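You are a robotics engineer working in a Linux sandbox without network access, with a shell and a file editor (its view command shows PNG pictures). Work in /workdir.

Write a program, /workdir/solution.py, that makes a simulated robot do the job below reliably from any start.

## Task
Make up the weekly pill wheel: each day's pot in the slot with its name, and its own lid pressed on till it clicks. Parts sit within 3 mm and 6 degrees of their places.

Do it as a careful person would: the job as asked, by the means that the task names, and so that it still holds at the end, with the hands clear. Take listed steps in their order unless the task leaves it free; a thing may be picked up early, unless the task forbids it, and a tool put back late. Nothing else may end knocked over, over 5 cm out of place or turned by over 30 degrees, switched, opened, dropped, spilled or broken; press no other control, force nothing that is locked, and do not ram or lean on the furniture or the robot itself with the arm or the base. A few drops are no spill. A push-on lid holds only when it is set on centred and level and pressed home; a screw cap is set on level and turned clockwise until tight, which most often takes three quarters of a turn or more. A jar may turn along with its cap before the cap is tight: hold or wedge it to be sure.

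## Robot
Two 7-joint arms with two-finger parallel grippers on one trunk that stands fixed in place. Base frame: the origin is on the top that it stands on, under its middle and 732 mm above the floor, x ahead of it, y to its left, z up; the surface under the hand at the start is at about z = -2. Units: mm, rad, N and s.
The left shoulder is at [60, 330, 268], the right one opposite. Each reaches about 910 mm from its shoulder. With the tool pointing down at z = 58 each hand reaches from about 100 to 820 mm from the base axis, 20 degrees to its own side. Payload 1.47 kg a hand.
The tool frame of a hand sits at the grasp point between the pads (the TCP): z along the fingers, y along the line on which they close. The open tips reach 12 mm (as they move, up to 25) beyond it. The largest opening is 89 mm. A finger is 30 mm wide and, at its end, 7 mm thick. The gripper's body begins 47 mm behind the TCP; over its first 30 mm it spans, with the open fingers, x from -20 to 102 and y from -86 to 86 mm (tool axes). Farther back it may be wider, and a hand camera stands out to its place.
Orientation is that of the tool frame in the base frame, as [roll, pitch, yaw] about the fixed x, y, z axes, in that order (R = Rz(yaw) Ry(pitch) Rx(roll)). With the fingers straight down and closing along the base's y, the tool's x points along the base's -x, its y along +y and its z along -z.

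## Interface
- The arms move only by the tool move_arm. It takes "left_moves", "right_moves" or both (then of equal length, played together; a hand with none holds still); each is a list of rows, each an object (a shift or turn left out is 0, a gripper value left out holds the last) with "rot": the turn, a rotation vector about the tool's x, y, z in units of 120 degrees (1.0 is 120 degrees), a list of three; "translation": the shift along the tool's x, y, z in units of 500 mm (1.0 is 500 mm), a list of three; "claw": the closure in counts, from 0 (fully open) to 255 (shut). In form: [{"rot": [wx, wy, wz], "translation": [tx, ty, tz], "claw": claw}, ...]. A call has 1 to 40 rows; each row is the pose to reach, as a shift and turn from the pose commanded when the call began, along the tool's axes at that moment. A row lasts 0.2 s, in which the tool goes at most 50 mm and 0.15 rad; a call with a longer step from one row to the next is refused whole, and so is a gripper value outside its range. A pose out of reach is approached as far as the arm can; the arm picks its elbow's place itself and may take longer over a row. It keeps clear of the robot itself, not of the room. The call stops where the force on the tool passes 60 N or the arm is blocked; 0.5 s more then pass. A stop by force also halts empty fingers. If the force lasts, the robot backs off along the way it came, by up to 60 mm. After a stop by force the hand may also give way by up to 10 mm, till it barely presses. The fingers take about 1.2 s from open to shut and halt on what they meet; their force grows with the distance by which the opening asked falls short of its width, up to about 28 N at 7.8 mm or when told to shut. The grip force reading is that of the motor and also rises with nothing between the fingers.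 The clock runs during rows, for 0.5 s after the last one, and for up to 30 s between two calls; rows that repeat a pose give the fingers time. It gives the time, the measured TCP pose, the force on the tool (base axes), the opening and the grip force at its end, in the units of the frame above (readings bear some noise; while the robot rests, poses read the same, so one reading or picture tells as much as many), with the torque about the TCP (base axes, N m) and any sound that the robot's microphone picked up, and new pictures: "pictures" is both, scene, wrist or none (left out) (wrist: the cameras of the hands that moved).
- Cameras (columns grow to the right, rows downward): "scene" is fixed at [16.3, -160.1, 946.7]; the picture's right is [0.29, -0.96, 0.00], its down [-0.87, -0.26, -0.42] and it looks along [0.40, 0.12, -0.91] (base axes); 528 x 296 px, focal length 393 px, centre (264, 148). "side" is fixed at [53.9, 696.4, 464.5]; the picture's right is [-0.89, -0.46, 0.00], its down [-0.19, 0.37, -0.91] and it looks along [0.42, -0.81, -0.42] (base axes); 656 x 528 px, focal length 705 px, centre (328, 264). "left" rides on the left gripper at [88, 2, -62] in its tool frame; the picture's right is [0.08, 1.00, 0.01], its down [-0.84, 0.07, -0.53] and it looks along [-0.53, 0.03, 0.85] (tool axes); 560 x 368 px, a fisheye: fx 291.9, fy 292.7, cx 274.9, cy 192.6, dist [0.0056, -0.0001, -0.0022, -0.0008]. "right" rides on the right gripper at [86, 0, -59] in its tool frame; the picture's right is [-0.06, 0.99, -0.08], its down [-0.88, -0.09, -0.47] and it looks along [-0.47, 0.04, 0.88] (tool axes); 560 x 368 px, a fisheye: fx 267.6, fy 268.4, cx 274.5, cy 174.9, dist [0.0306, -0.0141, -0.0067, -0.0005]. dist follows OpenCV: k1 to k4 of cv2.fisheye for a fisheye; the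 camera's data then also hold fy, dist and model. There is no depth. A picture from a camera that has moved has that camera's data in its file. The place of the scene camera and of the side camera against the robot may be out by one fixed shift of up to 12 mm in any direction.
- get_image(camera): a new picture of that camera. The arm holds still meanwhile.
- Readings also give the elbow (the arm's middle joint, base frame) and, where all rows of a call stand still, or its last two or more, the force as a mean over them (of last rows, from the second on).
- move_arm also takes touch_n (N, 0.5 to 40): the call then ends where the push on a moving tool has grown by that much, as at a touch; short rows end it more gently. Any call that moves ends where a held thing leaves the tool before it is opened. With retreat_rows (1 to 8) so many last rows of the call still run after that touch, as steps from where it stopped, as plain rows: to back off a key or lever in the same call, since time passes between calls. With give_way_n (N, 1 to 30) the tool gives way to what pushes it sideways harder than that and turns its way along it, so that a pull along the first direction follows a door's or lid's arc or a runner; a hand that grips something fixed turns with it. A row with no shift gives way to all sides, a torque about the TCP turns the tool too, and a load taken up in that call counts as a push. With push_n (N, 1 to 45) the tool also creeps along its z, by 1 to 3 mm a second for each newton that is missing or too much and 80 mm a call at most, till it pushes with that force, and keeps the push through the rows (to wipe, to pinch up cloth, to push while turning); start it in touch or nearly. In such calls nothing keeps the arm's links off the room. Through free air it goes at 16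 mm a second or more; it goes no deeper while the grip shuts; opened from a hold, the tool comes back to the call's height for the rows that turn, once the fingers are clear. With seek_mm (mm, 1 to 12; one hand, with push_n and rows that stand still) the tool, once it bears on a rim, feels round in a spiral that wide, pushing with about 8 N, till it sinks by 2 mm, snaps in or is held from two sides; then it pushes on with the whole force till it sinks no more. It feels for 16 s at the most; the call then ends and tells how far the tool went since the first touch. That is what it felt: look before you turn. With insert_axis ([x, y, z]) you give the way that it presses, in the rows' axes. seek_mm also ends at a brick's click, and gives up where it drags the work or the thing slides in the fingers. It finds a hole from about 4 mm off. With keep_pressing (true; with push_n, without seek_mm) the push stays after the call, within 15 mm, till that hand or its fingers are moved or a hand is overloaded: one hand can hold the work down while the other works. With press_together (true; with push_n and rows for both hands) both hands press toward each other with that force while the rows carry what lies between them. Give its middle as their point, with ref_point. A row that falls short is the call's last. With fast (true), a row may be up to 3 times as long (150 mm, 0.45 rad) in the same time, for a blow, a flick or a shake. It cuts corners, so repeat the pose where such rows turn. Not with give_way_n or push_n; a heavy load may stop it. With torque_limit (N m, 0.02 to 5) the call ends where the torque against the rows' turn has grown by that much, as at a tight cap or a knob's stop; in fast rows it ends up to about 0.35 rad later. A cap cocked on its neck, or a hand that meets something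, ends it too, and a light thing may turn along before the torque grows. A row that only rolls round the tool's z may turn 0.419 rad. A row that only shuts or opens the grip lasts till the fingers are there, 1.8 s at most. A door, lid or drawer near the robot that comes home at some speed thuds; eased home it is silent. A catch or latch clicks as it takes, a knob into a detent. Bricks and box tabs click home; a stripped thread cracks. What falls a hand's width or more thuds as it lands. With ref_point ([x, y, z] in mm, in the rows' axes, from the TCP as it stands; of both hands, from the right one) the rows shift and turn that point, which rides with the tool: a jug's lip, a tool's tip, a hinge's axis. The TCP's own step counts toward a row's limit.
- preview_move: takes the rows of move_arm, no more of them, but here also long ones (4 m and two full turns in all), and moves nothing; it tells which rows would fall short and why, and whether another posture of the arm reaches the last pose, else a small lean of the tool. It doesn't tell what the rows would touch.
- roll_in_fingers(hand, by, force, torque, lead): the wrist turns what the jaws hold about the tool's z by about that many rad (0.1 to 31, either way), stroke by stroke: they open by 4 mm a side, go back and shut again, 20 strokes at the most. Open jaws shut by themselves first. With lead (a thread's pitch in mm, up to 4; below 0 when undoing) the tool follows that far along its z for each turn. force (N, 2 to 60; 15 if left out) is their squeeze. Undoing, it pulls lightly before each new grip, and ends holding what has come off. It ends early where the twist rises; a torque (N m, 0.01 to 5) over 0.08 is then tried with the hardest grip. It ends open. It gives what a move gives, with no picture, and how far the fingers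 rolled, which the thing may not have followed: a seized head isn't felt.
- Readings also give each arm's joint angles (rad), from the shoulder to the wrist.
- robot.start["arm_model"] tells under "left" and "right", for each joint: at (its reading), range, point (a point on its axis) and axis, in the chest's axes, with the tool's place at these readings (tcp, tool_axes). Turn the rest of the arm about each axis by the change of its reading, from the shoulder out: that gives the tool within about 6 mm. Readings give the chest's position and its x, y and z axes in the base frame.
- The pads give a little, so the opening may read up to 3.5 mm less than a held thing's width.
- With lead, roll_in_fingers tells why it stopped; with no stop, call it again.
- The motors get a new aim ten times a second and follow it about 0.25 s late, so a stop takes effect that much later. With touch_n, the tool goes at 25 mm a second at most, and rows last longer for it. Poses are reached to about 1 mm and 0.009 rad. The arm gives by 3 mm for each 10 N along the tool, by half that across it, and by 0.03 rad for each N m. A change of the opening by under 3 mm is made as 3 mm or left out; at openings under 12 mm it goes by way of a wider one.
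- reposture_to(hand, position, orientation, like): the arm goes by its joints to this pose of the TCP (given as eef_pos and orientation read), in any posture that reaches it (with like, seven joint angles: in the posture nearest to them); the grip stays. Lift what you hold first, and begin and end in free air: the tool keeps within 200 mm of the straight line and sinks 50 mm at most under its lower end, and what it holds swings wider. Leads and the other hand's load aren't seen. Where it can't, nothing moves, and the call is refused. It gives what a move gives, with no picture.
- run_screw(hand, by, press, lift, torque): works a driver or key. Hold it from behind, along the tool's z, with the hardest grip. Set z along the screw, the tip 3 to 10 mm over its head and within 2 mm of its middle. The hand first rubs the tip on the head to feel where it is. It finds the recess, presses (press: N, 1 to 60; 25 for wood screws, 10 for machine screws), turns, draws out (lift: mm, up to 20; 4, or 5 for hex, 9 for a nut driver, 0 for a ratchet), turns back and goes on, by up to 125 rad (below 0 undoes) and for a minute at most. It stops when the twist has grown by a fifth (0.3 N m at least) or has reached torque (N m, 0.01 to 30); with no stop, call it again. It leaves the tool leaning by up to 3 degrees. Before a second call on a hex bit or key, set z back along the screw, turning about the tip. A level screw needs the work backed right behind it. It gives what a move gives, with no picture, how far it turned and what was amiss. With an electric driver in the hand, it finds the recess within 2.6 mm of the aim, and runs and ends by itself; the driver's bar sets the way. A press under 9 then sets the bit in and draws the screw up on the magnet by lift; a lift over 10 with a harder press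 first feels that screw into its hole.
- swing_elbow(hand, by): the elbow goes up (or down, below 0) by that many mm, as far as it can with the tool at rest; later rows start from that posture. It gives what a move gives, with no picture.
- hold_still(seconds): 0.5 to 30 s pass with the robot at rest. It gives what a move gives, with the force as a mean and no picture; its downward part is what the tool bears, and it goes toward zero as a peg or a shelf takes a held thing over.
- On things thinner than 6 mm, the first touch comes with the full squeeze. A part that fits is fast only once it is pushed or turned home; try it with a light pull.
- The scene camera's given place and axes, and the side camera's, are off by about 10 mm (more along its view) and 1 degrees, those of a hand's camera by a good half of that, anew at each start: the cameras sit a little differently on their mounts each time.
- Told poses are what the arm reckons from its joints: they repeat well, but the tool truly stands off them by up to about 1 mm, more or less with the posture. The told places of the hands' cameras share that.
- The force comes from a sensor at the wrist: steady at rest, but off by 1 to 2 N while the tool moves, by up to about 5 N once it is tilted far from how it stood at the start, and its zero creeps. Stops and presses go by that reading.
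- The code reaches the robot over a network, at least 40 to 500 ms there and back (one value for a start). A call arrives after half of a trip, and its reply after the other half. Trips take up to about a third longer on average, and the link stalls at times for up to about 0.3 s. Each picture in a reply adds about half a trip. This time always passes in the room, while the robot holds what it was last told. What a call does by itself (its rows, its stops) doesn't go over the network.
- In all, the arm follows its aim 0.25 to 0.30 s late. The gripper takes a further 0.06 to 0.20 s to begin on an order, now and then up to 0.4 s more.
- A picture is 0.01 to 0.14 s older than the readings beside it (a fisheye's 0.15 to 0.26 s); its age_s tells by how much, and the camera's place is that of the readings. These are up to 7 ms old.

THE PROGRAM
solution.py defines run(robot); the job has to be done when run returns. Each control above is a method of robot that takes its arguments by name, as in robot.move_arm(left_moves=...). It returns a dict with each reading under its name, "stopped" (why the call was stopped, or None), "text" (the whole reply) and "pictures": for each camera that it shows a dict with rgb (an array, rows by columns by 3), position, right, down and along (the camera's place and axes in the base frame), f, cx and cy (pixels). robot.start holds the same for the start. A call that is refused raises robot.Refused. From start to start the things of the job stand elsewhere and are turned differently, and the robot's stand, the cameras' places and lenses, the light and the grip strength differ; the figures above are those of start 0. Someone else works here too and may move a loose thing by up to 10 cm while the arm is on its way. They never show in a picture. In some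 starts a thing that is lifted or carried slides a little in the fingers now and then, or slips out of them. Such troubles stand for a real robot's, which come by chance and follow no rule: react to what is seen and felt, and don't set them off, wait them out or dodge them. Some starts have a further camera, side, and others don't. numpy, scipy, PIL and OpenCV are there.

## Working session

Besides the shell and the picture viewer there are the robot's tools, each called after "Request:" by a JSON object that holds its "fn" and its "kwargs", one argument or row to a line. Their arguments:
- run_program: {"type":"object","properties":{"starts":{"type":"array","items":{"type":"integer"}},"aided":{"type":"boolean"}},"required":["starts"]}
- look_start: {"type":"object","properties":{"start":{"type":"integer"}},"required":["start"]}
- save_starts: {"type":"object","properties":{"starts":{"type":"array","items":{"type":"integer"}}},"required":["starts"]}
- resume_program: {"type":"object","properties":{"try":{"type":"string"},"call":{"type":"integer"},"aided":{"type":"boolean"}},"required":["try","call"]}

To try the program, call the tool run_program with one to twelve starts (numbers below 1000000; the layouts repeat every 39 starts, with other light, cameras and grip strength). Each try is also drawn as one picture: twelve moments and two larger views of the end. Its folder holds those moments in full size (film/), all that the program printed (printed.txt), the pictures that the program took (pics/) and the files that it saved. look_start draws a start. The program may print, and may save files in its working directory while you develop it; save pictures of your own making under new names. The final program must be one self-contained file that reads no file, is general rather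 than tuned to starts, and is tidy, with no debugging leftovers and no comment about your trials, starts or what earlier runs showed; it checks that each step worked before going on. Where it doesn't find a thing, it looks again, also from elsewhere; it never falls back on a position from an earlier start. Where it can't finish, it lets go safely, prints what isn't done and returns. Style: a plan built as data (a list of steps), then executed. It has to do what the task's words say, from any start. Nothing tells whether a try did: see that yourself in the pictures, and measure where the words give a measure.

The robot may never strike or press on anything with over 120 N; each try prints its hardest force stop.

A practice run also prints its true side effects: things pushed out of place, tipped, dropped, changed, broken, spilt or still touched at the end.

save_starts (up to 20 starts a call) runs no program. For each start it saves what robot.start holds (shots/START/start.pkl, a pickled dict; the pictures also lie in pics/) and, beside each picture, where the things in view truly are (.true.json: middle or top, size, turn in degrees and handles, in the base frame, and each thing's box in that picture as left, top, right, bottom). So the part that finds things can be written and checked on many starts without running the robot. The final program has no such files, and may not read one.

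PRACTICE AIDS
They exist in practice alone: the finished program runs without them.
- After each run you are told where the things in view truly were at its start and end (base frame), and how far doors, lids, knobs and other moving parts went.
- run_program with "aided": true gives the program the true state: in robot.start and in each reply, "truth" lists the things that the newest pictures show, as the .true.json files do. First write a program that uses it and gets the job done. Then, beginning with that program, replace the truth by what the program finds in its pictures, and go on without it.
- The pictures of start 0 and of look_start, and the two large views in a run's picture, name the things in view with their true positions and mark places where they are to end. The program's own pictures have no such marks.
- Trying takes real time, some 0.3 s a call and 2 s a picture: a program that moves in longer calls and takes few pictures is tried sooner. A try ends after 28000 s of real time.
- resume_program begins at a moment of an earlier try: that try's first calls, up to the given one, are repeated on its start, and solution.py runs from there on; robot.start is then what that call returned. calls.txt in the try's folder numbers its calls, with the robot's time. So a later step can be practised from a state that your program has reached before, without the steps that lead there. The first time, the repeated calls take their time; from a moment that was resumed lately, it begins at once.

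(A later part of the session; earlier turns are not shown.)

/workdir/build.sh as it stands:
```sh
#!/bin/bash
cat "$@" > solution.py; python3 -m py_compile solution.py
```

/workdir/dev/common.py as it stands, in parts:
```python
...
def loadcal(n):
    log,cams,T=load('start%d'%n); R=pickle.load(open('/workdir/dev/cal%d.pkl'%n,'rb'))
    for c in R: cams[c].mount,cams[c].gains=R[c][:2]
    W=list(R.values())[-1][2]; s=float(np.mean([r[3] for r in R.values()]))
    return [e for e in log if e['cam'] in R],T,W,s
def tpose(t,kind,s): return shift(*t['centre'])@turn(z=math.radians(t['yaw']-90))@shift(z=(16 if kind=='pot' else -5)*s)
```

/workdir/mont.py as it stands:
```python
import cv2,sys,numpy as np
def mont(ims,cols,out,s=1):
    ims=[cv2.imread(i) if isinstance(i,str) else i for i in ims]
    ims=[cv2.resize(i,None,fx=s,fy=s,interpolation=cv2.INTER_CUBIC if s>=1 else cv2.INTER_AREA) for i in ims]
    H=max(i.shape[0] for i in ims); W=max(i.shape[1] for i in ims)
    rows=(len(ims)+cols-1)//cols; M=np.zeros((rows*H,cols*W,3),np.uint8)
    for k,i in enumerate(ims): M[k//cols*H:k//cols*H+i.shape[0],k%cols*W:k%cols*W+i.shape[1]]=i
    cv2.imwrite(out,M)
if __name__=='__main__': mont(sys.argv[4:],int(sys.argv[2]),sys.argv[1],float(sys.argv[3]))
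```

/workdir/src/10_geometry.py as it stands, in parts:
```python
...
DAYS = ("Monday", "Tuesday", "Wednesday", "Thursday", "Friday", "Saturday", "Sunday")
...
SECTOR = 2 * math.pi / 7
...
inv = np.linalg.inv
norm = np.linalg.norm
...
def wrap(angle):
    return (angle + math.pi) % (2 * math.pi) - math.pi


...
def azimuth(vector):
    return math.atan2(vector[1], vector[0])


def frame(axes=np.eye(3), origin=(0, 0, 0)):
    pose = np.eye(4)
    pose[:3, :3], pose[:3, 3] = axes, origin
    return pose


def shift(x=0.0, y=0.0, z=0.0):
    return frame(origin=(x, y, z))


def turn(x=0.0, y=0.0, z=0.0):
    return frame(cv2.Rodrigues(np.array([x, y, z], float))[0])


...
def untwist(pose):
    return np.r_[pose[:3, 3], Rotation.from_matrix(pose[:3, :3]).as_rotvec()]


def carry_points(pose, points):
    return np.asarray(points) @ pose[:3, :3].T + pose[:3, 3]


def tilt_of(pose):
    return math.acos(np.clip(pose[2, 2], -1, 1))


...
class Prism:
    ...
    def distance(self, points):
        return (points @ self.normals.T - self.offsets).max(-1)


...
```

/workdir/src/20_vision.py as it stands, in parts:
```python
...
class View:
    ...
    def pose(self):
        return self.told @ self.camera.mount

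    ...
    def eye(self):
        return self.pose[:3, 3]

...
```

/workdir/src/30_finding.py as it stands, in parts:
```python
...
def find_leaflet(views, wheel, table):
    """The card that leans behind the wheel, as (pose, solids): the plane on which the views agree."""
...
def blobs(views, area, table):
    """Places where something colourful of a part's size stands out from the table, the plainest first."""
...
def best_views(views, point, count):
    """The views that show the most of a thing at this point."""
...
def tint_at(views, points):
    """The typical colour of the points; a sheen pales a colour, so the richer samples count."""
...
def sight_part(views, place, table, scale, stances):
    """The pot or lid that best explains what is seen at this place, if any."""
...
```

```bash
cd /workdir && cat > dev/t10.py <<'E'
exec(open('/workdir/dev/common.py').read())
cv2.setNumThreads(1)
def one(n):
    log,T,W,s=loadcal(n); V=[e['view'] for e in log if e['tag']]; table=W[2,3]-24*s
    pose,(w,)=find_leaflet(V,W,table); t=time.time()
    B=blobs(V,((-100,720),(-620,760)),table); B=[b for b in B if norm(b[:2]-W[:2,3])>95*s and w.distance(carry_points(inv(pose),b))>5]
    S=[sight_part(V,b,table,s,{'pot':[np.eye(4)],'lid':[np.eye(4)]}) for b in B[:32]]; S=[x for x in S if x]
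    out='%d t%.0f '%(n,time.time()-t); used=set(); H=[]
    for k in ('pot','lid'):
        for d in DAYS:
            tt=T[d.lower()+' '+k]; P=tpose(tt,k,s); e=[norm(x.pose[:2,3]-P[:2,3]) for x in S]; near=[i for i in range(len(S)) if e[i]<22]; used|=set(near)
            if not near: out+=' MISS'+d[:3]+k; H.append('-'); continue
            x=max((S[i] for i in near),key=lambda x:x.support); dy=math.degrees(wrap(azimuth(x.pose[:,0])-azimuth(P[:,0])))
            ok=x.kind==k and abs(dy)<8 and abs(math.degrees(tilt_of(x.pose))-tt['tilt'])<4
            out+=' %d'%(x.support*100)+('' if ok else '(BAD %s %s: %s dy%.0f tilt %.0f/%.0f)'%(d[:3],k,x.kind,dy,math.degrees(tilt_of(x.pose)),tt['tilt']))
            H.append('%4d/%2d'%(math.degrees(azimuth(x.tint)),10*norm(x.tint)))
    lab=[tint_at(best_views(V,W[:3,3],6),carry_points(W@turn(z=-d*SECTOR),np.array([(x,y,0) for x in (70,76,82) for y in (-20,-19,19,20)])*s)) for d in range(7)]
    return out+' | false '+' '.join('%d'%(100*v) for v in sorted([S[i].support for i in range(len(S)) if i not in used])[::-1][:4])+'\n   '+' '.join(H[:7])+'\n   '+' '.join(H[7:])+'\n  L'+' '.join('%4d/%2d'%(math.degrees(azimuth(x)),10*norm(x)) for x in lab)
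from multiprocessing import Pool
for o in Pool(2).map(one,[40,55,45,48,57,59,63,71,74,75,76]): print(o)
E
OMP_NUM_THREADS=1 python3 dev/t10.py 2>&1 | tail -46
```

```text
40 t17  72 80 71 63 70 58 54 74 56 61 61 59 57 48 | false 34 33 30 30
     10/ 7   33/ 7   54/ 7  141/ 4 -133/ 6  -86/ 4  -12/ 3
     -6/ 9   22/ 8   44/ 8  127/ 5 -144/ 7  -96/ 4  -33/ 3
  L   0/ 9   23/ 8   46/ 7  133/ 6 -142/ 7  -93/ 5  -32/ 3
55 t18  70 75 71 64 74 73 59 59 59 60 62 60 60 59 | false 38 33 32 31
      0/ 6   23/ 6   46/ 4  113/ 3 -139/ 5  -93/ 3  -29/ 2
      5/ 7   29/ 7   51/ 6  135/ 4 -136/ 5  -86/ 3  -22/ 2
  L  -2/ 8   22/ 7   47/ 7  129/ 5 -141/ 6  -93/ 4  -32/ 3
45 t17  75 79 76 70 77 68 67 65 59 79 64 62 59 48 | false 30 29 28 28
      0/ 5   22/ 7   46/ 5  129/ 5 -141/ 6  -92/ 4  -29/ 2
      7/ 8   26/ 6   52/ 7  140/ 5 -134/ 6  -87/ 4  -21/ 3
  L  -6/ 8   19/ 7   45/ 7  125/ 6 -145/ 7  -96/ 5  -36/ 3
48 t14  71 61 75 66 59 56 54 58 59 72 55 59 56 49 | false 31 29 24 24
      3/ 7   26/ 8   48/ 6  129/ 5 -139/ 7  -88/ 3  -24/ 3
     -1/ 7   22/ 7   47/ 7  126/ 6 -141/ 6  -90/ 4  -33/ 3
  L   6/ 8   28/ 7   51/ 7  136/ 5 -138/ 6  -88/ 4  -22/ 3
57 t16  66 66 72 56 69 58 53 67 68 74 50 66 51 51 | false 29 28 26 26
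     -1/ 4   19/ 4   45/ 6  129/ 4 -143/ 5  -89/ 2  -30/ 2
     -7/ 8   18/ 7   44/ 7  124/ 5 -143/ 6  -94/ 4  -32/ 3
  L   2/ 7   26/ 6   49/ 6  132/ 4 -138/ 5  -89/ 3  -25/ 2
59 t18  57 76 63 58 69 61 70 60 56 64 55 74 55 48 | false 33 32 32 31
      9/ 5   28/ 6   50/ 5  137/ 3 -138/ 5  -87/ 3  -19/ 2
     -1/ 7   23/ 7   46/ 6  127/ 3 -142/ 6  -91/ 4  -24/ 3
  L   7/ 8   29/ 7   52/ 7  137/ 4 -136/ 6  -87/ 4  -20/ 3
63 t17  72 73 67 61 75 70 68 68 58 64 53 63 60 54 | false 35 32 30 29
      3/ 7   23/ 5   49/ 6  131/ 3 -142/ 5  -88/ 3  -21/ 3
     -3/ 7   20/ 7   44/ 7  126/ 5 -147/ 6  -94/ 4  -33/ 3
  L   4/ 9   25/ 8   50/ 8  134/ 6 -139/ 8  -90/ 5  -25/ 3
71 t16  64 71 67 64 70 58 60 56 53 69 46 57(BAD Fri lid: lid dy-2 tilt 6/0) 53 49 | false 35 32 30 26
     -1/ 5   21/ 6   47/ 5  124/ 2 -144/ 5  -88/ 3  -28/ 2
     14/ 6   33/ 6   54/ 7  148/ 3 -131/ 5  -80/ 3  -11/ 2
  L   0/ 7   24/ 7   48/ 7  130/ 5 -140/ 6  -91/ 4  -27/ 3
74 t17  65 70 71 65 77 69 54 69 57 66 65 63 55(BAD Sat lid: lid dy0 tilt 4/0) 54 | false 35 33 30 28
      5/ 6   25/ 5   49/ 6  136/ 3 -140/ 5  -89/ 3  -18/ 2
    -10/ 5   17/ 7   43/ 7  118/ 5 -144/ 5  -98/ 3  -38/ 3
  L  -8/ 7   18/ 6   44/ 6  124/ 5 -146/ 6  -95/ 4  -38/ 2
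75 t18  75 78 74 64 80 60 56 72 61 72 61 55 52(BAD Sat lid: lid dy0 tilt 5/0) 57 | false 32 25 24 23
      5/ 6   27/ 6   50/ 4  135/ 3 -139/ 5  -90/ 3  -23/ 2
      9/ 9   29/ 8   52/ 8  134/ 5 -136/ 7  -86/ 4  -15/ 3
  L   5/ 8   28/ 8   51/ 7  135/ 5 -137/ 6  -88/ 4  -22/ 3
76 t14  72 77 70 70 73 56 46 65 57 62 67 67 55 49 | false 36 29 26 23
      7/ 6   28/ 6   50/ 5  136/ 4 -138/ 5  -87/ 3  -16/ 2
     -8/ 7   16/ 6   42/ 6  121/ 5 -142/ 5  -94/ 3  -31/ 3
  L   8/ 7   28/ 7   52/ 7  137/ 5 -138/ 6  -89/ 4  -19/ 3
```

```bash
cd /workdir && python3 - <<'E'
import numpy as np
ax=np.array([[2,-1,-1],[0,3**.5,-3**.5]])/6**.5
for h,s,m in zip((2,24,48,131,-140,-89,-25),(.72,.68,.65,.47,.6,.38,.3),(85,107,123,75,87,93,150)):
    print(np.round(m+(m+12)*s*np.array([np.cos(np.radians(h)),np.sin(np.radians(h))])@ax).astype(int).tolist(),end=' ')
E
sed -n 24,30p runs/008_start51/calls.txt
cat > dev/exp2.py <<'E'
def run(robot):
    r=robot.start; print(r['right_joint angles'],r['right_eef_pos'],r['right_orientation'])
    P=frame(Rotation.from_euler('xyz',r['right_orientation']).as_matrix(),r['right_eef_pos'])
    def rows(ps): return [{'translation':(untwist(inv(P)@p)[:3]/500).tolist(),'rot':(untwist(inv(P)@p)[3:]/2.0944).tolist()} for p in ps]
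    R=rows([shift(-20*k,-30*k,0)@P for k in range(1,8)])
    print(robot.preview_move(right_moves=R)['text'])
    r=robot.move_arm(right_moves=R); print(r['right_joint angles'],r['right_eef_pos'],r['right_orientation'],r['stopped'],[k for k in r if not k.startswith(('left','right'))])
E
./build.sh src/10*.py dev/exp2.py
```

```text
[142, 58, 55] [167, 100, 54] [171, 145, 53] [53, 108, 64] [50, 79, 133] [94, 65, 121] [186, 117, 147] 24 37.1 s move_arm
25 37.9 s move_arm
26 39.2 s move_arm
27 40.6 s move_arm
28 40.7 s get_image
29 42.3 s move_arm
30 42.4 s get_image
```

Request:
{"fn": "resume_program", "kwargs": {
  "try": "008_start51",
  "call": 25
}}

```text
start 51: the program ran to its end; ended at 40 s after 2 calls; force stops 0; side effects: none; picture: runs/009_start51/film.png
truly, at the start (base frame, mm): pill wheel base middle [433.0, 259.0, 14.0], turned -118.0 degrees; monday pot middle [441.0, 83.0, 19.0], turned -6.0 degrees; tuesday pot middle [579.0, 534.0, 19.0], turned -179.0 degrees; wednesday pot middle [208.0, -6.0, 19.0], turned -51.0 degrees; thursday pot middle [488.0, 526.0, 19.0], turned 129.0 degrees; friday pot middle [268.0, 600.0, 13.0], turned 24.0 degrees; saturday pot middle [523.0, 394.0, 19.0], turned 144.0 degrees; sunday pot middle [347.0, -30.0, 19.0], turned 53.0 degrees; monday lid middle [394.0, 537.0, 14.0], turned -14.0 degrees; tuesday lid middle [298.0, 480.0, 14.0], turned -95.0 degrees; wednesday lid middle [246.0, 102.0, 14.0], turned -105.0 degrees; thursday lid middle [432.0, 423.0, 14.0], turned -81.0 degrees; friday lid middle [424.0, -90.0, 11.0], turned 141.0 degrees; saturday lid middle [285.0, -15.0, 14.0], turned -101.0 degrees; sunday lid middle [384.0, 73.0, 14.0], turned -95.0 degrees; white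 pot board middle [435.0, 489.0, 1.0], turned -102.0 degrees
truly, at the end (base frame, mm): pill wheel base middle [433.0, 259.0, 14.0], turned -118.0 degrees; monday pot middle [441.0, 83.0, 19.0], turned -6.0 degrees; tuesday pot middle [579.0, 534.0, 19.0], turned -179.0 degrees; wednesday pot middle [208.0, -6.0, 19.0], turned -51.0 degrees; thursday pot middle [488.0, 526.0, 19.0], turned 129.0 degrees; friday pot middle [268.0, 600.0, 13.0], turned 24.0 degrees; saturday pot middle [523.0, 394.0, 19.0], turned 144.0 degrees; sunday pot middle [347.0, -30.0, 19.0], turned 53.0 degrees; monday lid middle [394.0, 537.0, 14.0], turned -14.0 degrees; tuesday lid middle [298.0, 480.0, 14.0], turned -95.0 degrees; wednesday lid middle [246.0, 102.0, 14.0], turned -105.0 degrees; thursday lid middle [432.0, 423.0, 14.0], turned -81.0 degrees; friday lid middle [424.0, -90.0, 11.0], turned 141.0 degrees; saturday lid middle [285.0, -15.0, 14.0], turned -101.0 degrees; sunday lid middle [384.0, 73.0, 14.0], turned -95.0 degrees; grey lid board middle [340.0, 36.0, 1.0], turned -102.0 degrees
[1.274, 1.326, -0.339, 0.387, -0.157, 1.529, 1.752] [412.4, 283.7, 97.3] [-3.142, -0.494, -0.564]
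every row is in reach
[1.724, 0.271, -0.463, 2.175, -0.459, 0.908, 2.15] [272.3, 73.2, 97.0] [-3.136, -0.492, -0.564] None ['stopped', 'text', 'clock', 'chest position', 'chest axes', 'pictures']
```

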